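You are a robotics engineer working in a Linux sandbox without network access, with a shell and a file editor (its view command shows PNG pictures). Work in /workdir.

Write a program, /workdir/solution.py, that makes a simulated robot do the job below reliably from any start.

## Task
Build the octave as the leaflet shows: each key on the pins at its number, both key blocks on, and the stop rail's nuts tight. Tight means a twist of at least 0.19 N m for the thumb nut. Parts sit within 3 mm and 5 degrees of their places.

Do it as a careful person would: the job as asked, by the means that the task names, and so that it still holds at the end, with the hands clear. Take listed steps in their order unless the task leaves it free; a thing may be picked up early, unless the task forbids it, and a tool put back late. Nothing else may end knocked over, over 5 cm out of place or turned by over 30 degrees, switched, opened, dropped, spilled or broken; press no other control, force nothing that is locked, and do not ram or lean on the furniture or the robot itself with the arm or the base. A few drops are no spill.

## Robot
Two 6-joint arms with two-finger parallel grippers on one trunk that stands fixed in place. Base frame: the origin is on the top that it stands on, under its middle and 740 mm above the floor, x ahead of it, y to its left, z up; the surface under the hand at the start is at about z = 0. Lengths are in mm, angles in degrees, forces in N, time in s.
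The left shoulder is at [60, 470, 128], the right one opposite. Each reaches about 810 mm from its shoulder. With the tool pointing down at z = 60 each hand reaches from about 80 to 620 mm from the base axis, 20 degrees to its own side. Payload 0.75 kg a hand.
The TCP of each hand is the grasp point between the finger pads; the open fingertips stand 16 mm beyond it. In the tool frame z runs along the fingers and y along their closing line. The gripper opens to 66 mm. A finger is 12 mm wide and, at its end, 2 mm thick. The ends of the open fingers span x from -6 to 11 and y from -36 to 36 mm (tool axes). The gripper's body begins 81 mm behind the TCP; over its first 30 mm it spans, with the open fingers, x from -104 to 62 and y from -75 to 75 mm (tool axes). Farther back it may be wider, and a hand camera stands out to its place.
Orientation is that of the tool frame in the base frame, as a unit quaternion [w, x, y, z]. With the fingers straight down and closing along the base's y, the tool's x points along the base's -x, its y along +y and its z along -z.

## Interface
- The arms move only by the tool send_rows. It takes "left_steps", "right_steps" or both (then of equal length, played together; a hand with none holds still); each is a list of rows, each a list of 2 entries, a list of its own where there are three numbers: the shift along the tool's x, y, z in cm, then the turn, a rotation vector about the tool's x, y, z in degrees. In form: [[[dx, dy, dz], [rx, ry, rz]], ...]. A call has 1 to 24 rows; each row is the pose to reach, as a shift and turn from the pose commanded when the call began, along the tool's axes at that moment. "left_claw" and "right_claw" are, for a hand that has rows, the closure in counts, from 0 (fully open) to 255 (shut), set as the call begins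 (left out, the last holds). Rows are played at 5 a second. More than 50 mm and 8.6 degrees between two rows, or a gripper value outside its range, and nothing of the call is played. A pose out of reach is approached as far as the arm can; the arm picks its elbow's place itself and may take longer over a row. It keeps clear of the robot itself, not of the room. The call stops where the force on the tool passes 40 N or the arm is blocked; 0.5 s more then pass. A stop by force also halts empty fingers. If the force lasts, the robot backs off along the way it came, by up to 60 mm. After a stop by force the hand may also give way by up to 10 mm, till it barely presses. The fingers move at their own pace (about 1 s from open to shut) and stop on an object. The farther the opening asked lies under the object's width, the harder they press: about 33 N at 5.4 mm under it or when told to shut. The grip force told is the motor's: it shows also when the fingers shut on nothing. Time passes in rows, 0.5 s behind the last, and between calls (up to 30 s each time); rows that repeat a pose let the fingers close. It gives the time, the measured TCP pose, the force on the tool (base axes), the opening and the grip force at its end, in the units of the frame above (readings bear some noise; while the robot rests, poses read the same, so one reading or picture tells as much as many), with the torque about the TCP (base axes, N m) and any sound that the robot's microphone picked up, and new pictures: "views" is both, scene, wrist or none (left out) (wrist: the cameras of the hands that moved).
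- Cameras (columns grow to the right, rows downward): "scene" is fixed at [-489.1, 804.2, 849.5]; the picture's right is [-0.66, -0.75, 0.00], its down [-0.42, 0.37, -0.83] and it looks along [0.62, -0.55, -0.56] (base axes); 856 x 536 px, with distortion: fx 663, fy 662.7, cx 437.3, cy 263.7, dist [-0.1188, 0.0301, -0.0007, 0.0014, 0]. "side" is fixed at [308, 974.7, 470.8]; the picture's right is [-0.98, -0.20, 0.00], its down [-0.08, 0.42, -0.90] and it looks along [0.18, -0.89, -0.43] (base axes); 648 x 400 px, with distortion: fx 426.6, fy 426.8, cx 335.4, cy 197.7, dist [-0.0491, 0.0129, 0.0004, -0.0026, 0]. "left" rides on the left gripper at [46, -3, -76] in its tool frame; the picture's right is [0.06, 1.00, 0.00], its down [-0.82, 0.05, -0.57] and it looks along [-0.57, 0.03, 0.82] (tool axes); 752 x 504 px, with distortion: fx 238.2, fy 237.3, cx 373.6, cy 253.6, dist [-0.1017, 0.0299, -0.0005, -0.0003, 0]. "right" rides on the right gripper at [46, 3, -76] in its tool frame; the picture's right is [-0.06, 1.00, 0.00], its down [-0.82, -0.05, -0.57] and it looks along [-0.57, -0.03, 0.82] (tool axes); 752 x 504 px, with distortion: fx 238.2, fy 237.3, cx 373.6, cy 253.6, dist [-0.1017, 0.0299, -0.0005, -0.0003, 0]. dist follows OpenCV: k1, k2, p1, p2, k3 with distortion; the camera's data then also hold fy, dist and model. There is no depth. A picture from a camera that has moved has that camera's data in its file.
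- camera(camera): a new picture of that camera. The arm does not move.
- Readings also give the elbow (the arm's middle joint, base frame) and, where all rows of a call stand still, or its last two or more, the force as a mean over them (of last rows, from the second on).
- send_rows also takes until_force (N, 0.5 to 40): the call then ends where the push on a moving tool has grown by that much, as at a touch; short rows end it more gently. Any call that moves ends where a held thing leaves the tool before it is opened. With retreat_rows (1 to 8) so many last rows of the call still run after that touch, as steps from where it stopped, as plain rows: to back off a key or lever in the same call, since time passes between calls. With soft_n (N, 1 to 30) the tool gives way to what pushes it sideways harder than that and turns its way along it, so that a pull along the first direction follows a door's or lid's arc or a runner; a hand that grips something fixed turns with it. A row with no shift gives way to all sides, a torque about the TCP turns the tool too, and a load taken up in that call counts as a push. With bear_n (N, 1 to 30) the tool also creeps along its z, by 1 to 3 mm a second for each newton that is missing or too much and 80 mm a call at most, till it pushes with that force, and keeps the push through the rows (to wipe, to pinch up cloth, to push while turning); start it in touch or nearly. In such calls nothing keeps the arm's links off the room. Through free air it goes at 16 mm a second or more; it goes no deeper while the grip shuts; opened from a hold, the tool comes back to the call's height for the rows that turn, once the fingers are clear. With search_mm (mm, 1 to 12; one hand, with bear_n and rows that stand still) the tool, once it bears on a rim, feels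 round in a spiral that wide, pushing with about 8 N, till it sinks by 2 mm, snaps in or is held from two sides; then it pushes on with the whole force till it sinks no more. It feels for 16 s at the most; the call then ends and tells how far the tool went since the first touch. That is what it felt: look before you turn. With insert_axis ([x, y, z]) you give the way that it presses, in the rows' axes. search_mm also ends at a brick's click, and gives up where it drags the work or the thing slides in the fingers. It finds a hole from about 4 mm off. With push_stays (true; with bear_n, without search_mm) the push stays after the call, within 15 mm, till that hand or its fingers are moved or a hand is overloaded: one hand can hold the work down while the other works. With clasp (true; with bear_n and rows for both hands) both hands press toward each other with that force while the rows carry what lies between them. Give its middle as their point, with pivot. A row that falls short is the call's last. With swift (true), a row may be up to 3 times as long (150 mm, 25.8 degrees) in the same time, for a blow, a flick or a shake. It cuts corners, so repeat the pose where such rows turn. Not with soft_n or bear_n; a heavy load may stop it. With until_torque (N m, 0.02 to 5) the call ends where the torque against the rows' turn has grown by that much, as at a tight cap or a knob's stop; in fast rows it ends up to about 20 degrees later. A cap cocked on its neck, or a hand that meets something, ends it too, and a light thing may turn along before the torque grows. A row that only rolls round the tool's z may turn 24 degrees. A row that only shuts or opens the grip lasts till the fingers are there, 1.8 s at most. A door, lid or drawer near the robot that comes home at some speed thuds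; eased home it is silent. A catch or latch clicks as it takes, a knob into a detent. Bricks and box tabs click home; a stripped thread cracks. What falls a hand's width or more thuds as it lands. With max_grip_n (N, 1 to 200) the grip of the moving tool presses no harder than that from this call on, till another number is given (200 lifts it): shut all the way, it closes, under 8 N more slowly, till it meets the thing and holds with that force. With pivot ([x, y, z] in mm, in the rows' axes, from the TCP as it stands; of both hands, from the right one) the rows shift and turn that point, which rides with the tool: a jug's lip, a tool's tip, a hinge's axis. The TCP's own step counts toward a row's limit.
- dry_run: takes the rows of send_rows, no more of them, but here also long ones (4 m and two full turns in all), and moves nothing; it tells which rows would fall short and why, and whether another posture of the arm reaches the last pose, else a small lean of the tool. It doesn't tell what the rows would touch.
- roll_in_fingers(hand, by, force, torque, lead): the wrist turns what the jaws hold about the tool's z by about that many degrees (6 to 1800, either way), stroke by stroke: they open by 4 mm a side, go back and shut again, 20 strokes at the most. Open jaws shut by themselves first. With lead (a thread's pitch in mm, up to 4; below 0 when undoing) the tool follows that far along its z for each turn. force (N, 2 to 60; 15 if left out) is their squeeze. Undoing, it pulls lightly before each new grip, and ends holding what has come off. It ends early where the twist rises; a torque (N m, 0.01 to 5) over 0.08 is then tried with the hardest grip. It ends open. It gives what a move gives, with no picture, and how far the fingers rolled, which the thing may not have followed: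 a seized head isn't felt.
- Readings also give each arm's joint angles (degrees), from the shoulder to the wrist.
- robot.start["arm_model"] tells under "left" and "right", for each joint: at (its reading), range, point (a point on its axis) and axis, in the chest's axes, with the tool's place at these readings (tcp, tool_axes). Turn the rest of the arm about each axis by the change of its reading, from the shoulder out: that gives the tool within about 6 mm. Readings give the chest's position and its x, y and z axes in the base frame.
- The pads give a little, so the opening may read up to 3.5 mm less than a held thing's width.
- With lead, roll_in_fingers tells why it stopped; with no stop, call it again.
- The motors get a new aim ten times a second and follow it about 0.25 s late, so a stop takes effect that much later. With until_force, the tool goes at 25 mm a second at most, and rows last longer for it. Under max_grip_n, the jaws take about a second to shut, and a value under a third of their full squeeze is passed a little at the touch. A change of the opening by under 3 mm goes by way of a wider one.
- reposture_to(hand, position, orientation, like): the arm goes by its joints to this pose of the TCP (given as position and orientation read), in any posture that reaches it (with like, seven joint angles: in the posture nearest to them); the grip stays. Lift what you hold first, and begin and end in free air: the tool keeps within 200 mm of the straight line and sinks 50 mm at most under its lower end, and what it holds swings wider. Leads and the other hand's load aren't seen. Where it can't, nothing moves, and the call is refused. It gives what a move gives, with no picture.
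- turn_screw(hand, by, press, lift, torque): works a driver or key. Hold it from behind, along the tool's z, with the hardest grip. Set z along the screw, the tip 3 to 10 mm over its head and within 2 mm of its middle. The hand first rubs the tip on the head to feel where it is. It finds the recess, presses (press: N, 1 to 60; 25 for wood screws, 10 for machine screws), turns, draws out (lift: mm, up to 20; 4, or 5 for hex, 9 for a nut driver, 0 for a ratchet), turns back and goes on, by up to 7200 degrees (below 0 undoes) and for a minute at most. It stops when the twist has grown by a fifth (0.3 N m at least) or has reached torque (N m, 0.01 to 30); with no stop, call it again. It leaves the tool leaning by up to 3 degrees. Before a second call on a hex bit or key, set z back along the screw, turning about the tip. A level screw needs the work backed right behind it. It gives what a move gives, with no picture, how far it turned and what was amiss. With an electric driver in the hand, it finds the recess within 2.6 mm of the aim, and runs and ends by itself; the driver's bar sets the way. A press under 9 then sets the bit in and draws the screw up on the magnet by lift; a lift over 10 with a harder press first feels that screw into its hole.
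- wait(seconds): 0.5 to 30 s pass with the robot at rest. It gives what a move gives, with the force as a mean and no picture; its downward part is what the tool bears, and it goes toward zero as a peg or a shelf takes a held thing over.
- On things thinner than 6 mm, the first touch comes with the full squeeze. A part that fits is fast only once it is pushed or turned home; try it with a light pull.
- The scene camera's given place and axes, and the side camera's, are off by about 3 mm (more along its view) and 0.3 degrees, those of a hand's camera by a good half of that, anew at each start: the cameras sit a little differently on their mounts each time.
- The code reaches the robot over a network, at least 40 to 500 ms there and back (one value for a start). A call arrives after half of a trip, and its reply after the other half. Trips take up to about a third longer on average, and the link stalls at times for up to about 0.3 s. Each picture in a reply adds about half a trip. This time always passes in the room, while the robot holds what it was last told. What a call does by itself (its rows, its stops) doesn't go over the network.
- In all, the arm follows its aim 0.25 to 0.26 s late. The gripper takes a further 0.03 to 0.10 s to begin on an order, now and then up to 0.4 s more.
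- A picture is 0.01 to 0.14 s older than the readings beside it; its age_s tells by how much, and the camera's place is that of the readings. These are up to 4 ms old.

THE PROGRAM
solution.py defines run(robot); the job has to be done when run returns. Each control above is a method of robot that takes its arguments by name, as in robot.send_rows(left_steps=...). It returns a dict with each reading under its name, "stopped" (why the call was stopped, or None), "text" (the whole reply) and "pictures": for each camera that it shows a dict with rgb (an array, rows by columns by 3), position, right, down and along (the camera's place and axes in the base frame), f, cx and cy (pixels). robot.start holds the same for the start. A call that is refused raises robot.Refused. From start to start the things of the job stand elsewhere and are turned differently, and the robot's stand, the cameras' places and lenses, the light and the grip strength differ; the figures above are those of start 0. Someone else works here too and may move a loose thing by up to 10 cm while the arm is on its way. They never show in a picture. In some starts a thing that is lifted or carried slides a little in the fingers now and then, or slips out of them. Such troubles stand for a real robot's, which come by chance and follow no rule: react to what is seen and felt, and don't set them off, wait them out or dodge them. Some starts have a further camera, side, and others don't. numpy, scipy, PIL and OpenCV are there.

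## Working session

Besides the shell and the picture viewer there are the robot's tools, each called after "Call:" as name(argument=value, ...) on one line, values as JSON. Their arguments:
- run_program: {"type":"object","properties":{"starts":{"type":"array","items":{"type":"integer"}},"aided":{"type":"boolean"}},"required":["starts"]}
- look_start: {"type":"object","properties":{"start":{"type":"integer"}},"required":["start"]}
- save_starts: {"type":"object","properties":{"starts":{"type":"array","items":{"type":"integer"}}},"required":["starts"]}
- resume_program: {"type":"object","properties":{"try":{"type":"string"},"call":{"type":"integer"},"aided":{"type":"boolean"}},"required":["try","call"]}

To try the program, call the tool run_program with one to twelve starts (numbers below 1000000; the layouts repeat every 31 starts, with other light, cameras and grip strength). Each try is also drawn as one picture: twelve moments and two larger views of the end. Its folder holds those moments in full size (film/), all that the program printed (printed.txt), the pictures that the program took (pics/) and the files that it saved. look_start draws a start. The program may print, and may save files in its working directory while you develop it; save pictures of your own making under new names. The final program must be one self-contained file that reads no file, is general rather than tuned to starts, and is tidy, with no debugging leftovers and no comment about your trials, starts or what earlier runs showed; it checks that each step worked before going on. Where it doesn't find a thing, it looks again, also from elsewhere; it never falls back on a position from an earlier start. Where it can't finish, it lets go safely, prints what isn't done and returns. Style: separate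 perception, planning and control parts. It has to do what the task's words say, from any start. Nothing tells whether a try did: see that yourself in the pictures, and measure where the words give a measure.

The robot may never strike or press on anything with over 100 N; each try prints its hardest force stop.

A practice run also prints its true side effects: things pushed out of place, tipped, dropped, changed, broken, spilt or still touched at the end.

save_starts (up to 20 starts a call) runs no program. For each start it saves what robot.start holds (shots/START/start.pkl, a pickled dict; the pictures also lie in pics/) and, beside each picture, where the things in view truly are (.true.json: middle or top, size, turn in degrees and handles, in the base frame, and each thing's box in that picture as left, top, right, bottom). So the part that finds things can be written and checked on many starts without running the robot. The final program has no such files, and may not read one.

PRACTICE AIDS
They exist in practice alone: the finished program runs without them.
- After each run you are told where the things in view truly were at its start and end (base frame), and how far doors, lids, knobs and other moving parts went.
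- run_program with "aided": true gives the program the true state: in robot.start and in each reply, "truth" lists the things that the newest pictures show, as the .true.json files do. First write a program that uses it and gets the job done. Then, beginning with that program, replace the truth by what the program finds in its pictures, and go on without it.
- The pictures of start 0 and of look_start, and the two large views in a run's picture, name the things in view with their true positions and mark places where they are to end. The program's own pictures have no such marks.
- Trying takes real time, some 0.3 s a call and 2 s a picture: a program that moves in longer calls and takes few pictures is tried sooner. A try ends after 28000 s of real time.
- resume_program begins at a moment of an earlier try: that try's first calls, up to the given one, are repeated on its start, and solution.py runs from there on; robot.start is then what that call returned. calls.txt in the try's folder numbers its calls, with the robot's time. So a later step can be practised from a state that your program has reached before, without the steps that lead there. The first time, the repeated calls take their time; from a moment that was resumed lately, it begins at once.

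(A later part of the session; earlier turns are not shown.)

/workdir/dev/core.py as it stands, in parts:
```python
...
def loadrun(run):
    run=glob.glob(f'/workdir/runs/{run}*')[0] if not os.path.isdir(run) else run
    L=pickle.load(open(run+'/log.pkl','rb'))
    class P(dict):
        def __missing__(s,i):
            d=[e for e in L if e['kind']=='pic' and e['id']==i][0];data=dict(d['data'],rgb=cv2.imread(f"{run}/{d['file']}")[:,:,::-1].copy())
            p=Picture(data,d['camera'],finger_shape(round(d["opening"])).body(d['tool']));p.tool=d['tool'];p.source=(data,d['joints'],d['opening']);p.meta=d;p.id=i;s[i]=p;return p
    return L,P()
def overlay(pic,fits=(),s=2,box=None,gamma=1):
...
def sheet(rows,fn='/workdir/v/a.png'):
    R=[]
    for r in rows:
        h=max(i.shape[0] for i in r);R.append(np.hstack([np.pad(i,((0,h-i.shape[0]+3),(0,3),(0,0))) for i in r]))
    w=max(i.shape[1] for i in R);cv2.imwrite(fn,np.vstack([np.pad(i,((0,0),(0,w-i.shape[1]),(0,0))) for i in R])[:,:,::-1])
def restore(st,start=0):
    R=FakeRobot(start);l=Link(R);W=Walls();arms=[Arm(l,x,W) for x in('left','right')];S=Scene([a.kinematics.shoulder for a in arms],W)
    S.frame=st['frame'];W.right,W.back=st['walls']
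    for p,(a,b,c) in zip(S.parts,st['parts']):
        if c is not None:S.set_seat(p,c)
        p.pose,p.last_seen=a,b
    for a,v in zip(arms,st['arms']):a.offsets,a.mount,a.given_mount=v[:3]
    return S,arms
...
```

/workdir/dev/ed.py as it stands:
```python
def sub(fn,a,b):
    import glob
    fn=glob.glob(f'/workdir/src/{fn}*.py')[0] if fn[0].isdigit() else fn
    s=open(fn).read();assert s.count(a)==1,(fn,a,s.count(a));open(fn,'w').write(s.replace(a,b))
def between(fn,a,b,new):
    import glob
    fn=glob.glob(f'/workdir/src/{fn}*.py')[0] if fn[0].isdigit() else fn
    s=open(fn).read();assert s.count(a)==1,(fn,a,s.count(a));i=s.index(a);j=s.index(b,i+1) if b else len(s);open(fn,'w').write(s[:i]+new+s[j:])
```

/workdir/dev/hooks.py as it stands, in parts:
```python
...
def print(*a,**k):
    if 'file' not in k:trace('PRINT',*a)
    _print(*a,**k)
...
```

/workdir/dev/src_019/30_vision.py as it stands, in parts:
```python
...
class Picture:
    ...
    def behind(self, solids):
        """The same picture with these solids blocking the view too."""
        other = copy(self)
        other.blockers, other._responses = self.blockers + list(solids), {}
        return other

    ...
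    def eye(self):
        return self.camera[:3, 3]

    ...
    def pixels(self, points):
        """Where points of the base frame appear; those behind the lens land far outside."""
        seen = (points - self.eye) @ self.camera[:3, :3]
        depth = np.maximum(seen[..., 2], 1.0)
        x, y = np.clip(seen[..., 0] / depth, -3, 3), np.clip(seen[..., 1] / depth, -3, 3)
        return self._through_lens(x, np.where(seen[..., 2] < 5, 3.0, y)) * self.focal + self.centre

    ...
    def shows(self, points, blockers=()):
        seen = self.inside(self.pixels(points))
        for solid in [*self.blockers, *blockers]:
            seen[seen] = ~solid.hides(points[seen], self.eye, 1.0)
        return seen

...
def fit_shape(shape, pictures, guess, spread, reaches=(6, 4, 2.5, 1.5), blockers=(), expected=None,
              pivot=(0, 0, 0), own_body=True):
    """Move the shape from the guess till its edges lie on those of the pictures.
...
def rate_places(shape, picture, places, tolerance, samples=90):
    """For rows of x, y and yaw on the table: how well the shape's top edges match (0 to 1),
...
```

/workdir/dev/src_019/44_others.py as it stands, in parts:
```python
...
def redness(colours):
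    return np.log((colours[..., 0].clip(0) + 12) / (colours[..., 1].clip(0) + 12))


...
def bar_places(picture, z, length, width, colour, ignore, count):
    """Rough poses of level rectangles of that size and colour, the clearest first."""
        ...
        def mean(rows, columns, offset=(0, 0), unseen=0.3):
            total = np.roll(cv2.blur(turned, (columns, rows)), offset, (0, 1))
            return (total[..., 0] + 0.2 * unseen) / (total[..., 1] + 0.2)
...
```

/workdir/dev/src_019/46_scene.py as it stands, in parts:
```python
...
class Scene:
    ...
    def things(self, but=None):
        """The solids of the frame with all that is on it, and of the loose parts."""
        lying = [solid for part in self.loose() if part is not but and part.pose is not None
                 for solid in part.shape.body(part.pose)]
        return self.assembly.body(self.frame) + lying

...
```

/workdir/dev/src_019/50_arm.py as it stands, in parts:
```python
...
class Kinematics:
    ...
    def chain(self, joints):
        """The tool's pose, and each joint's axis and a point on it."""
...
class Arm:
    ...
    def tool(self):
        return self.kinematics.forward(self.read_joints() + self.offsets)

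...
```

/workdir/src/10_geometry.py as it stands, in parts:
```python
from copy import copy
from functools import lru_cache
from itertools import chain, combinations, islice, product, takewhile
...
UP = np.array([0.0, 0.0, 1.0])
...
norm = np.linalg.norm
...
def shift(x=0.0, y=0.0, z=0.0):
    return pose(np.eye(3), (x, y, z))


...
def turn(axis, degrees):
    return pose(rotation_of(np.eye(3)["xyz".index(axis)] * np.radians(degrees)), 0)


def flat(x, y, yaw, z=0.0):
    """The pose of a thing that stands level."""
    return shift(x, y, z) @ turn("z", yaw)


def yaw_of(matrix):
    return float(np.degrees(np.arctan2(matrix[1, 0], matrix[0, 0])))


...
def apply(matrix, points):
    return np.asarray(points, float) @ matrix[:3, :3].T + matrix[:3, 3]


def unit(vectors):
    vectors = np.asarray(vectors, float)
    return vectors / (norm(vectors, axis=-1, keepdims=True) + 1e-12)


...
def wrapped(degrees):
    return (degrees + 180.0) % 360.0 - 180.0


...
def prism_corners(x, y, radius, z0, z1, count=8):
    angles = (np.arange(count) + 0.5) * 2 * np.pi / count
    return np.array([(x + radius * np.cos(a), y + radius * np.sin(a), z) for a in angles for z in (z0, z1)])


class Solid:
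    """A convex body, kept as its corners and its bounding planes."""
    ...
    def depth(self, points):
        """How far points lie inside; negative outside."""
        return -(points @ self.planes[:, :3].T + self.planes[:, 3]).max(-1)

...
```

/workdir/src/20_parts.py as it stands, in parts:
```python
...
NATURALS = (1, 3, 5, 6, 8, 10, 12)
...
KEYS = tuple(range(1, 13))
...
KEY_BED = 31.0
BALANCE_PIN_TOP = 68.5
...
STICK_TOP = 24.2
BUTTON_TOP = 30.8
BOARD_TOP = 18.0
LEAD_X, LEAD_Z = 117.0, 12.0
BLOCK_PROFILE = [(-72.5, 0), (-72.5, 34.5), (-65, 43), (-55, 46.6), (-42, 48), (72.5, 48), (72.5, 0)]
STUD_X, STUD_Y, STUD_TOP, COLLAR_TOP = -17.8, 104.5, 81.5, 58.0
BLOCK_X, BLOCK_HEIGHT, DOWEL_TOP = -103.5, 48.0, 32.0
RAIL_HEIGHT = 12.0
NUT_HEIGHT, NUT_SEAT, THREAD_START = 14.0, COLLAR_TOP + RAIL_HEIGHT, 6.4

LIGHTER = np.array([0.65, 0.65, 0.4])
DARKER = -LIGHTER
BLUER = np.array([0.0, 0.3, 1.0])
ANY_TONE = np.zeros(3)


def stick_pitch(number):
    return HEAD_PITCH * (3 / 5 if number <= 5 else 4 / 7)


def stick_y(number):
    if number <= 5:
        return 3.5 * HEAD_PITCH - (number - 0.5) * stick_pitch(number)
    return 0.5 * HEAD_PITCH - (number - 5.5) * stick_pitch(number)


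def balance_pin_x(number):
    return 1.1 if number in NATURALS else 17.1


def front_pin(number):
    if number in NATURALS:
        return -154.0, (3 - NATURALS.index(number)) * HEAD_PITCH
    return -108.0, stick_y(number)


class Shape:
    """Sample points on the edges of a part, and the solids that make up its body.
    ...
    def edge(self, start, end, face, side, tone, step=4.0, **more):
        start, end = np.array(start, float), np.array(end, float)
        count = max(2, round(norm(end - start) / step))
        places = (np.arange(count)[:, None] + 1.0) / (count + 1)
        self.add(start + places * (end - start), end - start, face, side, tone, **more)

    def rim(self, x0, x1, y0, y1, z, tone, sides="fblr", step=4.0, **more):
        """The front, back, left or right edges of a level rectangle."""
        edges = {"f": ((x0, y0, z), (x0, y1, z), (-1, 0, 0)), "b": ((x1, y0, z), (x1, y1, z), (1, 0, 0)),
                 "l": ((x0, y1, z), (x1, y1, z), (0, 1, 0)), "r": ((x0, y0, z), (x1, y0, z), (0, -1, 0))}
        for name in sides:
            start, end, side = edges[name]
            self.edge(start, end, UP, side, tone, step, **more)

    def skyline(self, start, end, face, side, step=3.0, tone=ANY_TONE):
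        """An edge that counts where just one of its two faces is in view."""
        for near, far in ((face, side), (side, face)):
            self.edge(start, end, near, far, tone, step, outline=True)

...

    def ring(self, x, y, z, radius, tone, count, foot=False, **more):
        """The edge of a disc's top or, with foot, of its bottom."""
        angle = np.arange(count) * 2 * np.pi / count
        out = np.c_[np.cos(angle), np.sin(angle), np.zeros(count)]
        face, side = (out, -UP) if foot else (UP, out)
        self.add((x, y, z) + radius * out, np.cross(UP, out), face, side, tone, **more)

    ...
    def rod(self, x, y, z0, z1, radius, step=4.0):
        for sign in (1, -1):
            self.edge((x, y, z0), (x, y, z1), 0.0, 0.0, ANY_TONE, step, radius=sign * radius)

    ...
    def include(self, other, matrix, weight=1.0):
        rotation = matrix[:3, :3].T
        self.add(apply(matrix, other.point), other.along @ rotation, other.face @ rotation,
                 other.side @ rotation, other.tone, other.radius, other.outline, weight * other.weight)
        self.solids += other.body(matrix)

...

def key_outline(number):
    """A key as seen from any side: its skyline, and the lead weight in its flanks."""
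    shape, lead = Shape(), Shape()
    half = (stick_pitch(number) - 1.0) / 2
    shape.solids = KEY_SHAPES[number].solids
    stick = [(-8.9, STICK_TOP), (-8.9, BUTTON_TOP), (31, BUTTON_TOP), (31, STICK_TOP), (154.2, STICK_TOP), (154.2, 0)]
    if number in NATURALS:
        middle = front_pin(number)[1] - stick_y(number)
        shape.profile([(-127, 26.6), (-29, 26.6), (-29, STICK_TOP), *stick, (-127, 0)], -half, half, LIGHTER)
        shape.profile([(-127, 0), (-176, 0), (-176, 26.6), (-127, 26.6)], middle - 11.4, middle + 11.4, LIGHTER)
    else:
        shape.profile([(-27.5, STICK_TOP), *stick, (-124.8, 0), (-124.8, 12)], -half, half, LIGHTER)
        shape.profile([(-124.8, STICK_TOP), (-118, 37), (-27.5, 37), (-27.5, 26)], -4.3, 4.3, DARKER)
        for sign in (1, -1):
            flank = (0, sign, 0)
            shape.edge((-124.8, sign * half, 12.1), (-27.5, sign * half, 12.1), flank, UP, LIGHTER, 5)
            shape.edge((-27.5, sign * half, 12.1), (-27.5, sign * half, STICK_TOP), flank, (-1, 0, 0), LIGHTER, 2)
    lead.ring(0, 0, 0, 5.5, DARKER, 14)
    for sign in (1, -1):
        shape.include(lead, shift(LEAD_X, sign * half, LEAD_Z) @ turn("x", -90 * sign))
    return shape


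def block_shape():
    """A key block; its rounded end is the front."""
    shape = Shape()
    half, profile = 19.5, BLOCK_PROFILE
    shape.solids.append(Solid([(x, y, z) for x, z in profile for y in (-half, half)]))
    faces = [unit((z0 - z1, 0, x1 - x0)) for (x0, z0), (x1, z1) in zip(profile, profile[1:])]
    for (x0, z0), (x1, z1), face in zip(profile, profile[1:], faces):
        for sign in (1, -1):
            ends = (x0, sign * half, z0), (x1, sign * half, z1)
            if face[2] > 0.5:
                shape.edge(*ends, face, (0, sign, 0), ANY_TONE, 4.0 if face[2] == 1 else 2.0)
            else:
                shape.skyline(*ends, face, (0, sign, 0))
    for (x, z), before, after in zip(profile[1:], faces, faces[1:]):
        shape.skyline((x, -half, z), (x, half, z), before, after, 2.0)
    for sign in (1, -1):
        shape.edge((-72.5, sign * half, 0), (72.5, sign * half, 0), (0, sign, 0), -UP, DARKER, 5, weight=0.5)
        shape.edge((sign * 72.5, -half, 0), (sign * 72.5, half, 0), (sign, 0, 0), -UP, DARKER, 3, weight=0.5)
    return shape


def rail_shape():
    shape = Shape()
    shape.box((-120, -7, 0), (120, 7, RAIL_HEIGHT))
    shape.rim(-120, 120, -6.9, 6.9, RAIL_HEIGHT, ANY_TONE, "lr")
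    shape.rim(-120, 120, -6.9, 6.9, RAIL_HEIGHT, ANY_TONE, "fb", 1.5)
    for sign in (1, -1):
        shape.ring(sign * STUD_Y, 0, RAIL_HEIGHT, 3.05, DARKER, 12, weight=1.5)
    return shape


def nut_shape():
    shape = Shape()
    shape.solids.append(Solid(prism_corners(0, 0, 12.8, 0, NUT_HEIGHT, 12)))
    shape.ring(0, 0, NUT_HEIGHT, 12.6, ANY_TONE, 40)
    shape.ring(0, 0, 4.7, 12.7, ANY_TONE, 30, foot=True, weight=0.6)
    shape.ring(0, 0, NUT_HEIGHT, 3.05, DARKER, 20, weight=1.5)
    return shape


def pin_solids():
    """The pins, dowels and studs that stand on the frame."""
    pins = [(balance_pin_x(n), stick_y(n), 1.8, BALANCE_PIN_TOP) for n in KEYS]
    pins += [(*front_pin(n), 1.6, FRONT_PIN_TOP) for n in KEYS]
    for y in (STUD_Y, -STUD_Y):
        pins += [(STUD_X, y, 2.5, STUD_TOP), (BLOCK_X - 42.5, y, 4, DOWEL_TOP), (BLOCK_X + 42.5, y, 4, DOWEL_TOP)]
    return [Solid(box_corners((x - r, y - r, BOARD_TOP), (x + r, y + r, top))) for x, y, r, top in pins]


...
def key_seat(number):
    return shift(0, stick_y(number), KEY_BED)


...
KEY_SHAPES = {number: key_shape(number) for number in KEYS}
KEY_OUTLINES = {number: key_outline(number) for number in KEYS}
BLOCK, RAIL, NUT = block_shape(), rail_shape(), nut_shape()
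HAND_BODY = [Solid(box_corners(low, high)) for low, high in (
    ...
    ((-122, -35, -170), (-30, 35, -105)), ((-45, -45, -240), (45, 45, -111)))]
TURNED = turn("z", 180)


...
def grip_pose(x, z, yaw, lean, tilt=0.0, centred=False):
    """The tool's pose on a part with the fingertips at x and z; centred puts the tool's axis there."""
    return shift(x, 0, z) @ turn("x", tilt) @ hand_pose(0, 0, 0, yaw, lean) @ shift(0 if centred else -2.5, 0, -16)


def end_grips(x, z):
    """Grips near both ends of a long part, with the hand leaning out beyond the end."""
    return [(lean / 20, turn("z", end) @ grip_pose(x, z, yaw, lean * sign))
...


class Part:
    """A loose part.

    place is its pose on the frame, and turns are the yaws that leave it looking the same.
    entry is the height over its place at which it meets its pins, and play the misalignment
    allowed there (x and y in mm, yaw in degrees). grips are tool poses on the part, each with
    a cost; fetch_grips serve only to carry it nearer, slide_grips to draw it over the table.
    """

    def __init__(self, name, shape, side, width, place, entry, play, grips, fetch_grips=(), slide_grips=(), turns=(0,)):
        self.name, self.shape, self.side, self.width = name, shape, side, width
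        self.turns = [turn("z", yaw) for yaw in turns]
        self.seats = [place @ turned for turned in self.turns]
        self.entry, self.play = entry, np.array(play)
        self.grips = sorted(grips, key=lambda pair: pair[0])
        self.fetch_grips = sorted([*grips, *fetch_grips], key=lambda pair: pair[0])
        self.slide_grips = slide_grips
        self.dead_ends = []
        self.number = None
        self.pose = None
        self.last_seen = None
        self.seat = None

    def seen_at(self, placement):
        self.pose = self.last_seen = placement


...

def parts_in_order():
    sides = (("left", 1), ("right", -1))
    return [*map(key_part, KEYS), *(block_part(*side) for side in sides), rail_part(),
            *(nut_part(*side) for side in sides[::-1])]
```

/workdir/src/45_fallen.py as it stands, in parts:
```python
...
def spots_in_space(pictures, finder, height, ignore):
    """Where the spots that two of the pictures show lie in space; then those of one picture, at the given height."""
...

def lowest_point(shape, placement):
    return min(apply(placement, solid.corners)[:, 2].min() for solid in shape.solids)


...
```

View /workdir/v/a.png

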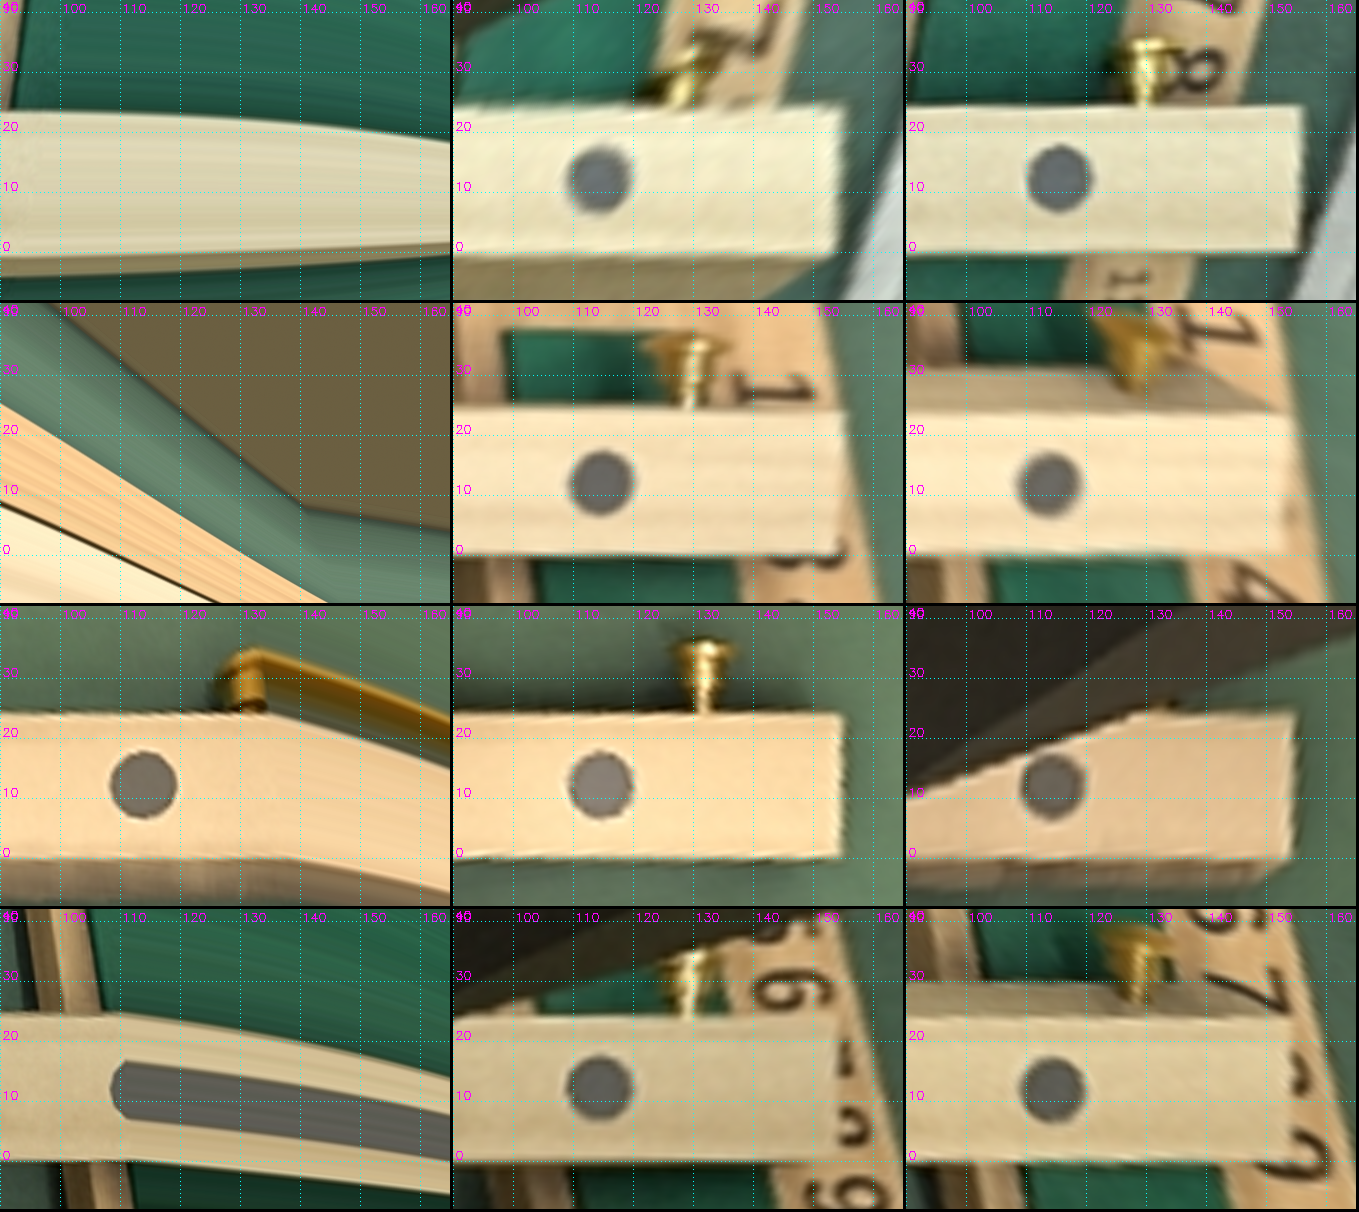

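```bash
cd /workdir; python3 - <<'E'
exec(open('dev/ed.py').read())
sub('20','LEAD_X, LEAD_Z = 117.0, 12.0','LEAD_X, LEAD_Z = 114.2, 12.1')
sub('20','''ANY_TONE = np.zeros(3)
''','''WARMER = np.array([1.0, -0.4, -0.2])
ANY_TONE = np.zeros(3)
''')
between('20','    def skyline(self, start','    def ring(self','''    def skyline(self, start, end, face, side, step=3.0, tone=ANY_TONE, **more):
        """An edge that counts where just one of its two faces is in view."""
        for near, far in ((face, side), (side, face)):
            self.edge(start, end, near, far, tone, step, outline=True, **more)

    def profile(self, line, y0, y1, up, tone, low_tone):
        """The edges of a body whose side view follows this line of x and z clockwise:
        the rims of the faces that look up, and the skyline below them."""
        faces = [unit((z0 - z1, 0, x1 - x0)) for (x0, z0), (x1, z1) in zip(line, line[1:])]
        edges = [((x0, y, z0), (x1, y, z1), face, np.array(flank)) for (x0, z0), (x1, z1), face in zip(line, line[1:], faces)
                 for y, flank in ((y0, (0, -1, 0)), (y1, (0, 1, 0)))]
        edges += [((x, y0, z), (x, y1, z), before, after) for (x, z), before, after in zip(line[1:], faces, faces[1:])
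                  if np.cross(before, after)[1] > 0]
        for start, end, *normals in edges:
            side, face = sorted(normals, key=lambda normal: normal @ up)
            step = 4.0 if abs(end[0] - start[0]) > 45 else 2.0
            if face @ up > 0.9:
                self.edge(start, end, face, side, tone, step)
            else:
                self.skyline(start, end, face, side, 1.5 * step, low_tone, weight=0.5)

''')
between('20','def key_outline(number)','def block_shape','''def toppled_key(number, up):
    """A key that lies with this direction of its own upward; there is a lead weight in its flanks."""
    shape, lead = Shape(), Shape()
    half = (stick_pitch(number) - 1.0) / 2
    shape.solids = KEY_SHAPES[number].solids
    stick = [(-8.9, STICK_TOP), (-8.9, BUTTON_TOP), (31, BUTTON_TOP), (31, STICK_TOP), (154.2, STICK_TOP), (154.2, 0)]
    tones = up, LIGHTER, WARMER
    if number in NATURALS:
        middle = front_pin(number)[1] - stick_y(number)
        shape.profile([(-127, 26.6), (-29, 26.6), (-29, STICK_TOP), *stick, (-127, 0)], -half, half, *tones)
        shape.profile([(-127, 0), (-176, 0), (-176, 26.6), (-127, 26.6)], middle - 11.4, middle + 11.4, *tones)
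    else:
        shape.profile([(-27.5, STICK_TOP), *stick, (-124.8, 0), (-124.8, 12.1)], -half, half, *tones)
        for flank in ((0, 1, 0), (0, -1, 0)):
            corners = np.array([(-124.8, 0, 12.1), (-27.5, 0, 12.1), (-27.5, 0, STICK_TOP)]) + half * np.array(flank)
            shape.edge(*corners[:2], flank, UP, LIGHTER, 4)
            shape.edge(*corners[1:], flank, (-1, 0, 0), LIGHTER, 2)
    lead.ring(0, 0, 0, 5.3, DARKER, 14)
    for sign in (1, -1):
        shape.include(lead, shift(LEAD_X, sign * half, LEAD_Z) @ turn("x", -90 * sign))
    return shape


''')
sub('20','''def rail_shape():''','''def toppled_block(up):
    shape = Shape()
    shape.solids = BLOCK.solids
    shape.profile(BLOCK_PROFILE + BLOCK_PROFILE[:2], -19.7, 19.7, up, ANY_TONE, ANY_TONE)
    return shape


def rail_shape():''')
sub('20','''def nut_shape():''','''def toppled_rail(up):
    shape = Shape()
    shape.solids = RAIL.solids
    shape.profile([(-120, 0), (-120, RAIL_HEIGHT), (120, RAIL_HEIGHT), (120, 0), (-120, 0), (-120, 1)], -6.9, 6.9, up, WARMER, WARMER)
    return shape


def nut_shape():''')
sub('20','''def pin_solids():''','''def toppled_nut(up):
    """A nut that lies with its hub upward or stands on its rim."""
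    hub_up, shape = Shape(), Shape()
    hub_up.solids = [Solid(prism_corners(0, 0, 12.8, 0, RIM_HEIGHT, 12)), Solid(prism_corners(0, 0, 5.3, 0, NUT_HEIGHT))]
    hub_up.ring(0, 0, RIM_HEIGHT, 12.6, ANY_TONE, 40)
    hub_up.ring(0, 0, NUT_HEIGHT, 5.3, ANY_TONE, 16, weight=0.6)
    hub_up.ring(0, 0, NUT_HEIGHT, 3.05, DARKER, 20, weight=1.5)
    shape.include(hub_up, FLIPPED)
    if abs(up[2]) < 0.5:
        shape.ring(0, 0, NUT_HEIGHT, 12.6, ANY_TONE, 40)
        shape.rod(0, 0, NUT_HEIGHT - RIM_HEIGHT, NUT_HEIGHT, 12.6, 1.5)
    shape.ring(0, 0, NUT_HEIGHT, 12.7, ANY_TONE, 30, foot=True, weight=0.6)
    shape.side[-30:] *= -1
    return shape


def pin_solids():''')
sub('20','''    shape.ring(0, 0, NUT_HEIGHT, 12.7, ANY_TONE, 30, foot=True, weight=0.6)
    shape.side[-30:] *= -1
''','')
sub('20','''    hub_up.ring(0, 0, NUT_HEIGHT, 5.3, ANY''','''    hub_up.ring(0, 0, 0, 12.7, ANY_TONE, 30, foot=True, weight=0.6)
    hub_up.ring(0, 0, NUT_HEIGHT, 5.3, ANY''')
sub('20','''NUT_HEIGHT, NUT_SEAT, THREAD_START = 14.0, COLLAR_TOP + RAIL_HEIGHT, 6.4
''','''NUT_HEIGHT, RIM_HEIGHT, NUT_SEAT, THREAD_START = 14.0, 9.3, COLLAR_TOP + RAIL_HEIGHT, 6.4
TURNED, FLIPPED = turn("z", 180), shift(z=NUT_HEIGHT) @ turn("x", 180)
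''')
sub('20','''TURNED = turn("z", 180)
''','')
sub('20','''KEY_OUTLINES = {number: key_outline(number) for number in KEYS}
''','')
sub('20','shape.ring(0, 0, 4.7, 12.7,','shape.ring(0, 0, NUT_HEIGHT - RIM_HEIGHT, 12.7,')
between('20','class Part:','def parts_in_order','''def face_grips(quarter, middle, depth, xs, leans=(0, -20, 20)):
    """Grips from above on a long part that lies so many quarter turns from upright,
    with the fingertips so far over the middle of its cross-section."""
    return [(abs(x - xs[0]) / 25 + abs(lean) / 12,
             shift(z=middle) @ turn("x", -90 * quarter) @ grip_pose(x, depth + abs(lean) / 20, yaw, lean))
            for x in xs for lean in leans for yaw in (0, 180)]


def button_grips(slants):
    """Grips on the ends of a key's button, with the hand slanting so far toward one of the key's flanks."""
    grips = []
    for slant, yaw in product(slants, (90, -90)):
        cos, sin = np.cos(np.radians(slant)), np.sin(np.radians(slant))
        tip = shift(11, np.sign(slant) * min(4.7 * cos - 4.5 * abs(sin), 0.0), STICK_TOP + 0.3 + 4.7 * abs(sin))
        grips.append((abs(abs(slant) - 30) / 60 + 0.5 * (slant * yaw < 0), tip @ turn("x", -slant) @ grip_pose(0, 0, yaw, 0)))
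    return grips


def quarter_turns(placement):
    """By how many quarter turns about its length a part lies from upright, 0 to 3."""
    return round(np.degrees(np.arctan2(placement[2, 1], placement[2, 2])) / 90) % 4


class Part:
    """A loose part.

    place is its pose on the frame, and turns are the yaws that leave it looking the same.
    entry is the height over its place at which it meets its pins, and play the misalignment
    allowed there (x and y in mm, yaw in degrees). grips are tool poses on the part, each with
    a cost; fetch_grips serve only to carry it nearer, slide_grips to draw it over the table,
    and righting_grips to turn it over. slants are those, in degrees, from which it settles
    on its foot and on its flank.
    """

    def __init__(self, name, shape, toppled, side, width, place, entry, play, slants, grips, fetch_grips, righting_grips,
                 slide_grips=(), turns=(0,)):
        self.name, self.shape, self.side, self.width = name, shape, side, width
        self._shapes = [shape] + [toppled(turn("x", 90 * quarter)[2, :3].round()) for quarter in (1, 2, 3)]
        self.turns = [turn("z", yaw) for yaw in turns]
        self.seats = [place @ turned for turned in self.turns]
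        self.entry, self.play, self.slants = entry, np.array(play), slants
        self.grips = sorted(grips, key=lambda pair: pair[0])
        self.fetch_grips = sorted([*grips, *fetch_grips], key=lambda pair: pair[0])
        self.righting_grips, self.slide_grips = righting_grips, slide_grips
        self.dead_ends = []
        self.number = None
        self.pose = None
        self.last_seen = None
        self.seat = None

    def seen_at(self, placement):
        self.pose = self.last_seen = placement

    def shape_at(self, placement):
        """The shape with the edges that show when the part lies so."""
        return self._shapes[quarter_turns(placement)]

    def corners(self, placement):
        return apply(placement, np.concatenate([solid.corners for solid in self.shape_at(placement).solids]))

    def resting(self, roll):
        """The pose at which the part, rolled so far about its length, touches the table round the origin."""
        rolled = turn("x", roll)
        corners = self.corners(rolled)
        return shift(0, -corners[:, 1].mean(), -corners[:, 2].min()) @ rolled

    def width_in(self, grip):
        """How wide the part is between the fingertips of this grip."""
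        if self.shape is NUT:
            return self.width
        line = np.linspace(-33, 33, 133)
        points = apply(grip, [(x, y, 14) for x in (-1, 6) for y in line]).reshape(2, -1, 3)
        inside = line[np.max([solid.depth(points).max(0) for solid in self.shape.solids], 0) > -0.3]
        return np.ptp(inside) if len(inside) else self.width


def key_part(number):
    spots = [(x, BUTTON_TOP) for x in (-3, 3, 9, 15, 21, 27)] + [(44, STICK_TOP)]
    spots += [(-45, 26.6), (-70, 26.6)] if number in NATURALS else []
    attitudes = [(abs(lean - 8) / 12, 180, lean) for lean in (-20, -10, 0, 8, 15, 21, 26, 30, 34)]
    attitudes += [(1 + abs(lean - 5) / 8, 0, lean) for lean in (-32, -26, -20, -13, -5, 5, 15)]
    grips = [(cost + abs(x - 12) / 25, grip_pose(x, top - 8 + abs(lean) / 25, yaw, lean))
             for x, top in spots for cost, yaw, lean in attitudes]
    righting = button_grips([sign * slant for sign in (1, -1) for slant in (35, 45, 52, 58, 64, 70)])
    righting += face_grips(2, STICK_TOP / 2, 4, (11,))
    for quarter in (1, 3):
        righting += face_grips(quarter, BUTTON_TOP / 2, -2, (11,)) + face_grips(quarter, STICK_TOP / 2, -2, (44,))
    part = Part(f"key {number}", KEY_SHAPES[number], partial(toppled_key, number), "left" if number <= 6 else "right", 13,
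                key_seat(number), BALANCE_PIN_TOP - KEY_BED, (0.8, 0.65, 0.18), ((0, 8, 16), (0, 20, 40)),
                grips, [(2 + cost, grip) for cost, grip in button_grips((0, 20, -20))], righting, end_grips(110, 14))
    part.number = number
    return part


def block_part(side, sign):
    """The grips for seating keep the block's square end in the camera's view."""
    def grips(spots, leans=(0, -10, 10, -20, 20, -30, 30)):
        return [(abs(x) / 15 + abs(lean) / 12, grip_pose(x, BLOCK_HEIGHT - 11, yaw, lean))
                for x, yaw in spots for lean in leans]
    righting = [grip for quarter, depth in ((1, 8), (2, 12), (3, 8))
                for grip in face_grips(quarter, BLOCK_HEIGHT / 2, depth, (0, -25, 25), (0, -20, 20, -35, 35))]
    return Part(f"{side} key block", BLOCK, toppled_block, side, 40, shift(BLOCK_X, sign * STUD_Y, BOARD_TOP),
                DOWEL_TOP - BOARD_TOP, (0.9, 0.7, 0.4), ((0, 26, 31), (0, 30, 40)),
                grips([(-24, 0), (-12, 0), (0, 0), (12, 0), (24, 0), (18, 180), (28, 180)]),
                grips([(-28, 180), (-14, 180), (0, 180)]) + grips(product((-28, 0, 28), (0, 180)), (-40, 40)),
                righting, end_grips(64, 29))


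def rail_part():
    """The grips for seating keep both of the rail's holes in the camera's view."""
    grips = [(abs(x + 55) / 20 + abs(lean + 10) / 12, grip_pose(x, 2.5 + abs(lean) / 15, 0, lean))
             for x in (-55, -68) for lean in (-34, -28, -20, -10, 0)]
    anywhere = [(1 + abs(x) / 40 + abs(lean) / 12 + abs(tilt) / 3, grip_pose(x, 3 + abs(lean) / 15 + abs(tilt) / 6, 0, lean, tilt))
                for x in (0, -50, 50) for lean in (-25, 0, 25) for tilt in (-20, -15, -9, 0, 9, 15, 20)]
    righting = [grip for quarter in (1, 2, 3) for grip in face_grips(quarter, RAIL_HEIGHT / 2, -0.5, (0, 50))]
    return Part("stop rail", RAIL, toppled_rail, "left", 14, flat(STUD_X, 0, 90, COLLAR_TOP), STUD_TOP - COLLAR_TOP,
                (0.5, 0.5, 0.15), ((0, 38), (0, 36)), grips, anywhere, righting, end_grips(108, 5), (0, 180))


def nut_part(side, sign):
    def grips(leans):
        return [(abs(lean) / 10, grip_pose(0, 2.5 + abs(lean) / 12, 0, lean, centred=True)) for lean in leans]
    righting = [(abs(abs(lean) - 36) / 30, shift(z=NUT_HEIGHT - RIM_HEIGHT / 2) @ turn("x", -90 * quarter)
                 @ grip_pose(0, rise, yaw, lean) @ shift(z=beyond))
                for quarter, rise, beyond in ((1, 0, 4), (2, 1.5, 1.5), (3, 0, 4))
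                for yaw in (90, -90) for lean in (0, -30, 30, -36, 36, -42, 42)]
    return Part(f"{side} thumb nut", NUT, toppled_nut, "right", 26, shift(STUD_X, sign * STUD_Y, NUT_SEAT),
                STUD_TOP - NUT_SEAT, (0.6, 0.6, 180), ((0, 6, 12), (0, 5, 10)),
                grips([0]), grips([10, 20, 30, -10, -20]), righting, turns=range(0, 360, 30))


''')
sub('10','from functools import lru_cache','from functools import lru_cache, partial')
E
python3 - <<'E'
exec(open('/workdir/dev/core.py').read())
parts=parts_in_order()
for p in (parts[0],parts[1],parts[12],parts[14],parts[15]):
    print(p.name,[len(s.point) for s in p._shapes],[sorted({round(float(p.width_in(g)),1) for c,g in G}) for G in(p.grips,p.fetch_grips,p.righting_grips,p.slide_grips)])
p=parts[1]
for c,g in button_grips((0,20,45,70,-70)):print(round(c,2),apply(g,[(7.3,0,16),(-2.1,0,16)]).round(1).tolist(),g[:3,2],g[:3,0])
E
```

```text
key 1 [241, 598, 610, 598] [[13.0, 14.0], [13.0, 14.0, 40.0], [13.0, 24.0, 31.0, 40.0], [13.0, 13.5]]
key 2 [236, 486, 490, 486] [[13.0], [13.0, 40.0], [13.0, 24.0, 31.0, 40.0], [13.0]]
left key block [546, 513, 526, 513] [[39.0], [39.0], [39.0, 48.0], [39.0]]
stop rail [162, 354, 354, 354] [[14.0], [14.0, 14.5, 15.0], [12.0, 14.0], [14.0]]
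right thumb nut [90, 158, 106, 158] [[26.0], [26.0], [26.0], []]
0.5 [[11.0, -4.8, 24.5], [11.0, 4.6, 24.5]] [ 0.  0. -1.] [-0. -1. -0.]
0.5 [[11.0, 4.8, 24.5], [11.0, -4.6, 24.5]] [ 0. -0. -1.] [-0.  1. -0.]
0.17 [[11.0, -4.5, 27.7], [11.0, 4.3, 24.5]] [ 0.   -0.34 -0.94] [-0.   -0.94  0.34]
0.67 [[11.0, 4.5, 24.5], [11.0, -4.3, 27.7]] [ 0.   -0.34 -0.94] [-0.    0.94 -0.34]
0.25 [[11.0, -3.4, 31.2], [11.0, 3.3, 24.6]] [ 0.   -0.71 -0.71] [-0.   -0.71  0.71]
0.75 [[11.0, 3.4, 24.4], [11.0, -3.3, 31.1]] [ 0.   -0.71 -0.71] [-0.    0.71 -0.71]
0.67 [[11.0, -4.3, 33.4], [11.0, -1.0, 24.6]] [ 0.   -0.94 -0.34] [-0.   -0.34  0.94]
1.17 [[11.0, -1.0, 24.4], [11.0, -4.2, 33.2]] [ 0.   -0.94 -0.34] [-0.    0.34 -0.94]
1.17 [[11.0, 1.0, 24.4], [11.0, 4.2, 33.2]] [ 0.    0.94 -0.34] [-0.   -0.34 -0.94]
0.67 [[11.0, 4.3, 33.4], [11.0, 1.0, 24.6]] [ 0.    0.94 -0.34] [-0.    0.34  0.94]
```

```bash
cd /workdir; python3 - <<'E'
exec(open('dev/ed.py').read())
sub('20','abs(abs(slant) - 30) / 60 + 0.5 * (slant * yaw < 0), tip','abs(slant) / 60, tip')
between('45','def lowest_point(','','''def tilted_guesses(pictures, key, spot, anchor, roll, yaws):
    """Poses that put this point of a key on the spot, each with how well the pictures' edges bear it out."""
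    guesses = []
    for pitch in range(-15, 16, 3):
        tilted = shift(z=spot[2]) @ turn("y", pitch) @ turn("x", roll) @ shift(*np.negative(anchor))
        if key.corners(tilted)[:, 2].min() > -9:
            shape = Shape()
            shape.include(key.shape_at(tilted), tilted)
            places = np.c_[np.broadcast_to(spot[:2], (len(yaws), 2)), yaws]
            rating, coverage = np.transpose([rate_places(shape, picture, places, 2, 70) for picture in pictures], (1, 0, 2))
            merit = ((rating * coverage).sum(0) + 0.1) / (coverage.sum(0) + 0.4)
            guesses.append((merit.max(), flat(*places[merit.argmax()]) @ tilted))
    return guesses


def fit_anyhow(part, pictures, guess, **options):
    """Fit a part that may lie at any slant."""
    spread = (5, 5, 5, 10, 10, 0.1) if part.shape is NUT else (8, 8, 8, 20, 4, 4)
    middle = part.corners(np.eye(4)).mean(0)
    fit = fit_shape(part.shape_at(guess), pictures, guess, spread, pivot=middle, **options)
    if quarter_turns(fit.pose) != quarter_turns(guess):
        fit = fit_shape(part.shape_at(fit.pose), pictures, fit.pose, spread, pivot=middle, **options)
    return fit


def fallen_key_fits(pictures, key, ignore):
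    """Fits of the key to what shows its lead weight or its mortise, in about the direction that it had."""
    yaws = yaw_of(key.last_seen) + np.arange(-50, 51, 1.0)
    guesses = []
    for spot in spots_in_space(pictures, partial(round_spots, radii=(8, 10.5)), 13.0, ignore):
        for sign in (1, -1):
            guesses += tilted_guesses(pictures, key, spot, (LEAD_X, 6.3 * sign, LEAD_Z), 90 * sign, yaws)
    for spot in spots_in_space(pictures, mortise_spots, BUTTON_TOP, ignore):
        guesses += tilted_guesses(pictures, key, spot, (balance_pin_x(key.number), 0, BUTTON_TOP), 0, yaws)
    best = [guess for _, guess in sorted(guesses, key=lambda pair: -pair[0])[:8]]
    rolled = [guess @ shift(z=LEAD_Z) @ turn("x", roll) @ shift(z=-LEAD_Z) for guess in best[:4] for roll in (-30, 30)]
    return [fit_anyhow(key, pictures, guess) for guess in best + rolled]


def fallen_nut_fits(pictures, nut, ignore):
    """Fits of the nut, either way up, to what shows its hole, and on its rim to brass on the mat."""
    guesses = []
    for spot in spots_in_space(pictures, partial(round_spots, radii=(4.5, 6, 7.5)), NUT_HEIGHT, ignore):
        guesses += [shift(*spot - NUT_HEIGHT * UP) @ way for way in (np.eye(4), FLIPPED)]
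    for place in distinct_places(pictures, NUT_HEIGHT, 22, 22, brass_colour, ignore):
        guesses += [place @ turn("z", yaw) @ nut.resting(90) for yaw in range(0, 360, 30)]
    fits = [fit_anyhow(nut, pictures, guess, reaches=(4, 2.5, 1.5)) for guess in guesses]
    return [fit for fit in fits if is_brass(pictures, fit.pose)]


def is_brass(pictures, nut):
    points = apply(nut, prism_corners(0, 0, 8.5, NUT_HEIGHT - RIM_HEIGHT, NUT_HEIGHT))
    colours = np.concatenate([picture.colours(points)[picture.shows(points)] for picture in pictures]).clip(0) + 10
    return len(colours) > 8 and np.median(colours[:, 0] / colours[:, 2]) > 1.6


def distinct_places(pictures, *bar):
    places = []
    for place in chain(*(bar_places(picture, *bar, 2) for picture in pictures)):
        if all(norm(place[:2, 3] - other[:2, 3]) > 10 for other in places):
            places.append(place)
    return places


def toppled_block_fits(pictures, block, ignore):
    """Fits of the block to dark things on the mat, lying on each of its long faces."""
    fits = []
    for place in distinct_places(pictures, 44, 142, 44, block_colour, ignore)[:5]:
        guesses = [place @ way @ block.resting(90 * quarter) for way in (np.eye(4), TURNED) for quarter in range(4)]
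        fits += [fit_anyhow(block, pictures, guess, reaches=(12, 8, 5, 3, 2, 1.5)) for guess in guesses]
    return fits


def felt_contrast(pictures, rail, quarter):
    """How much redder the middle of the face that is so many quarter turns from the rail's foot is than its ends."""
    face = rail @ shift(z=RAIL_HEIGHT / 2) @ turn("x", 90 * quarter) @ shift(z=-6 - quarter % 2)
    lines = [apply(face, np.linspace((x0, 0, 0), (x1, 0, 0), 12)) for x0, x1 in ((-117, -89), (-80, 80), (89, 117))]
    contrasts = []
    for picture in pictures:
        if unit(face[:3, 3] - picture.eye) @ face[:3, 2] > 0.3:
            before, middle, after = (redness(picture.colours(line))[picture.shows(line)] for line in lines)
            contrasts += [np.median(middle) - np.median(np.r_[before, after])] if min(len(middle), len(before) + len(after)) > 5 else []
    return np.median(contrasts) if contrasts else None


def toppled_rail_fits(pictures, rail, ignore):
    """Fits of the rail to what lies on the mat, on its foot or on its flank."""
    return [fit_anyhow(rail, pictures, place @ shift(x) @ rail.resting(roll), reaches=(8, 5, 3, 2, 1.5))
            for place in distinct_places(pictures, RAIL_HEIGHT, 240, 14, rail_colour, ignore)[:3]
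            for x in (-7, 0, 7) for roll in (0, 90)]


''')
E
cat > dev/f1.py <<'E'
exec(open('/workdir/dev/core.py').read())
import time,sys
def rollof(T):return np.degrees(np.arctan2(T[2,1],T[2,2]))
def cases():
  for run in sorted(glob.glob('/workdir/runs/018_*')):
    L,P=loadrun(run);st=int(run.split('start')[1]);drops=[e for e in L if e['kind']=='drop']
    for e in drops:
        pics=[P[e['pic']]]
        for k in(1,2):
            try:
                p=P[e['pic']+k]
                if p.meta['opening']>60 and norm(p.eye[:2]-e['where'][:2,3])<150 and p.tool[2,3]>180:pics.append(p)
            except IndexError:pass
        yield st,e,pics
def tile(pics,fit,n,c,w=460,h=140,s=1):
    p=max(pics,key=lambda p:sum(len(m.index) for m in fit.matches if m.picture.rgb is p.rgb)) if fit else pics[-1]
    cx,cy=p.pixels(c);y=int(np.clip(cy-h/2,0,504-h));x=int(np.clip(cx-w/2,0,752-w));im=overlay(p,[fit] if fit else [],s,(x,y,x+w,y+h));cv2.putText(im,str(n),(3,15),0,.6,(255,255,255),2);return im
E
cat > dev/f3.py <<'E'
exec(open('/workdir/dev/f1.py').read())
ims=[];n=0;which=sys.argv[1]
for st,e,pics in cases():
    if e['part'] not in dict(b=(12,13),r=(14,),n=(15,16))[which]:continue
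    n+=1
    S,arms=restore(pics[-1].meta['state']);part=S.parts[e['part']];t=time.time();part.last_seen=e['where']
    known=S.things()
    ign=lambda s:norm(np.array(s[:2])-e['where'][:2,3])>200 or any(o.depth(np.array(s))>-1.5 for o in known)
    pics=[p.behind(known+S.robot) for p in pics]
    fits=dict(b=toppled_block_fits,r=toppled_rail_fits,n=fallen_nut_fits)[which](pics,part,ign)
    sc=(lambda f:f.share) if which=='n' else long_share
    fits=sorted([f for f in fits if f.seen>60],key=lambda f:-sc(f));fit=fits[0] if fits else None
    c=part.corners(fit.pose).mean(0) if fit else e['where'][:3,3]
    tr=min(pics[-1].meta['truth'],key=lambda t:norm(np.array(t['centre'])-c))
    byq={}
    for f in fits:byq.setdefault((quarter_turns(f.pose),round(wrapped(yaw_of(f.pose)-yaw_of(fit.pose))/180)%2 if which=='b' else 0),round(float(sc(f)),2))
    print(n,st,len(pics),fit and (fit.seen,c.round(0).tolist(),round(rollof(fit.pose))),list(byq.items())[:4],tr['centre'] if which!='n' else '',tr['tilt'],round(time.time()-t,1),[None if v is None else round(float(v),2) for v in (felt_contrast(pics,fit.pose,q) for q in range(4))] if which=='r' and fit else '',flush=True)
    ims.append(tile(pics,fit,n,c,*dict(b=(230,170,1.5),r=(340,200,1),n=(60,60,3))[which]))
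k=dict(b=4,r=4,n=7)[which]
sheet([ims[i:i+k] for i in range(0,len(ims),k)],f'/workdir/v/f{which}.png')
E
(python3 dev/f3.py b > v/o0.txt 2>&1 & (python3 dev/f3.py r; python3 dev/f3.py n) > v/o1.txt 2>&1; wait); cat v/o0.txt v/o1.txt
```

```text
1 33 2 (333, [197.0, 460.0, 20.0], -91) [((3, 0), 0.84), ((1, 1), 0.75), ((1, 0), 0.67), ((3, 1), 0.66)] [212.0, 481.0, 20.0] 90 7.4 
2 33 3 (437, [335.0, -457.0, 19.0], 89) [((1, 0), 0.64), ((0, 0), 0.63), ((2, 0), 0.62), ((0, 1), 0.6)] [325.0, -459.0, 20.0] 90 9.0 
3 34 3 (500, [248.0, 443.0, 21.0], 90) [((1, 0), 0.73), ((3, 1), 0.71), ((0, 1), 0.59), ((2, 1), 0.57)] [266.0, 422.0, 20.0] 90 9.0 
4 34 3 (583, [299.0, -493.0, 29.0], 0) [((0, 0), 0.85), ((2, 1), 0.67), ((2, 0), 0.65), ((0, 1), 0.63)] [314.0, -494.0, 24.0] 0 7.2 
5 35 3 (631, [403.0, 408.0, 31.0], 1) [((0, 0), 0.81), ((2, 0), 0.72), ((2, 1), 0.69), ((0, 1), 0.69)] [378.0, 411.0, 24.0] 0 7.4 
6 35 3 (663, [275.0, -503.0, 30.0], 1) [((0, 0), 0.76), ((2, 0), 0.6), ((0, 1), 0.6), ((2, 1), 0.56)] [253.0, -498.0, 24.0] 0 7.8 
7 36 3 (635, [289.0, 455.0, 30.0], 0) [((0, 0), 0.81), ((2, 0), 0.69), ((0, 1), 0.68), ((2, 1), 0.67)] [270.0, 440.0, 24.0] 0 8.9 
8 36 3 (417, [337.0, -524.0, 27.0], -81) [((3, 0), 0.64), ((1, 1), 0.62), ((0, 1), 0.47), ((2, 0), 0.45)] [340.0, -501.0, 39.0] 12 5.8 
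9 38 3 (439, [326.0, 418.0, 20.0], -88) [((3, 0), 0.69), ((1, 1), 0.66), ((2, 0), 0.63), ((2, 1), 0.58)] [307.0, 427.0, 20.0] 90 8.6 
10 38 3 (520, [317.0, -479.0, 36.0], 90) [((1, 0), 0.8), ((3, 1), 0.64), ((1, 1), 0.59), ((0, 1), 0.47)] [321.0, -503.0, 32.0] 87 9.0 
11 39 3 (645, [389.0, 426.0, 30.0], 0) [((0, 0), 0.85), ((0, 1), 0.71), ((2, 1), 0.61), ((2, 0), 0.61)] [367.0, 418.0, 24.0] 0 10.4 
12 39 3 (594, [228.0, -455.0, 41.0], -1) [((0, 0), 0.67), ((1, 0), 0.63), ((1, 1), 0.54), ((3, 1), 0.52)] [250.0, -451.0, 43.0] 16 11.5 
13 42 3 (688, [285.0, 422.0, 32.0], -1) [((0, 0), 0.83), ((0, 1), 0.71), ((1, 1), 0.63), ((2, 0), 0.63)] [278.0, 437.0, 24.0] 0 10.3 
14 42 3 (477, [277.0, -430.0, 31.0], 175) [((2, 0), 0.38), ((1, 0), 0.37), ((0, 1), 0.34), ((3, 1), 0.34)] [298.0, -421.0, 50.0] 0 9.5 
15 44 2 (352, [333.0, 424.0, 25.0], 87) [((1, 0), 0.61), ((3, 1), 0.56), ((2, 0), 0.48), ((2, 1), 0.44)] [323.0, 405.0, 34.0] 90 5.0 
16 44 3 (680, [332.0, -500.0, 31.0], 0) [((0, 0), 0.82), ((2, 1), 0.67), ((2, 0), 0.67), ((0, 1), 0.67)] [312.0, -510.0, 24.0] 0 8.1 
1 33 3 (476, [439.0, 441.0, 7.0], -5) [((0, 0), 0.93), ((1, 0), 0.55)] [438.0, 448.0, 6.0] 0 6.6 [None, None, -0.03, 0.03]
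2 34 2 (293, [467.0, 489.0, 7.0], 1) [((0, 0), 0.96), ((1, 0), 0.61)] [470.0, 482.0, 6.0] 0 4.9 [None, -0.05, 0.01, None]
3 35 2 (200, [592.0, 339.0, 7.0], -4) [((0, 0), 0.98), ((1, 0), 0.88)] [590.0, 342.0, 6.0] 180 4.2 [None, None, 0.77, None]
4 36 3 (486, [482.0, 448.0, 9.0], -10) [((0, 0), 0.66), ((1, 0), 0.58)] [481.0, 450.0, 7.0] 90 8.0 [None, None, -0.02, 0.4]
5 38 3 (486, [530.0, 436.0, 7.0], -3) [((0, 0), 0.97), ((1, 0), 0.54)] [533.0, 434.0, 6.0] 0 7.4 [None, None, -0.03, None]
6 39 3 (492, [547.0, 365.0, 9.0], 97) [((1, 0), 0.66), ((0, 0), 0.63)] [545.0, 363.0, 7.0] 90 6.8 [0.94, -0.01, None, None]
1 33 3 (188, [557.0, -337.0, 3.0], -179) [((2, 0), 0.87), ((0, 0), 0.82), ((1, 0), 0.75)]  0 4.1 
2 33 3 (176, [549.0, -505.0, 3.0], 180) [((2, 0), 0.95), ((0, 0), 0.87), ((1, 0), 0.71)]  0 5.0 
3 34 3 (208, [528.0, -524.0, 4.0], -1) [((0, 0), 0.75), ((1, 0), 0.66), ((2, 0), 0.65)]  0 4.4 
4 34 3 (251, [449.0, -483.0, 4.0], -179) [((2, 0), 0.83), ((0, 0), 0.82), ((1, 0), 0.62)]  0 4.4 
5 35 2 (140, [500.0, -488.0, 10.0], 0) [((0, 0), 0.95), ((2, 0), 0.76), ((1, 0), 0.64)]  0 2.8 
6 35 3 (211, [501.0, -488.0, 8.0], 0) [((0, 0), 0.97), ((2, 0), 0.89), ((1, 0), 0.64)]  0 4.4 
7 36 3 (210, [568.0, -444.0, 8.0], 0) [((0, 0), 0.87), ((1, 0), 0.64), ((2, 0), 0.62)]  0 4.3 
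8 36 3 (210, [529.0, -530.0, 7.0], -1) [((0, 0), 0.92), ((2, 0), 0.7), ((1, 0), 0.66)]  0 5.3 
9 39 3 (209, [479.0, -458.0, 8.0], -1) [((0, 0), 0.96), ((2, 0), 0.77), ((1, 0), 0.57)]  0 5.1 
10 39 3 (193, [478.0, -457.0, 8.0], 3) [((0, 0), 0.97), ((2, 0), 0.92), ((1, 0), 0.65)]  0 4.4 
11 42 3 (164, [554.0, -519.0, 4.0], 179) [((2, 0), 0.84), ((0, 0), 0.75), ((1, 0), 0.74)]  0 5.2 
12 44 3 (211, [536.0, -452.0, 9.0], 0) [((0, 0), 0.9), ((2, 0), 0.7), ((1, 0), 0.64)]  90 7.9 
13 44 3 (185, [536.0, -451.0, 9.0], 2) [((0, 0), 0.99), ((2, 0), 0.76), ((1, 0), 0.6)]  90 7.4 
```

```bash
cd /workdir; python3 - <<'E'
exec(open('/workdir/dev/core.py').read())
sheet([[cv2.imread(f'v/f{k}.png')[:,:,::-1]] for k in 'bn'])
E
```

```text
(no output)
```

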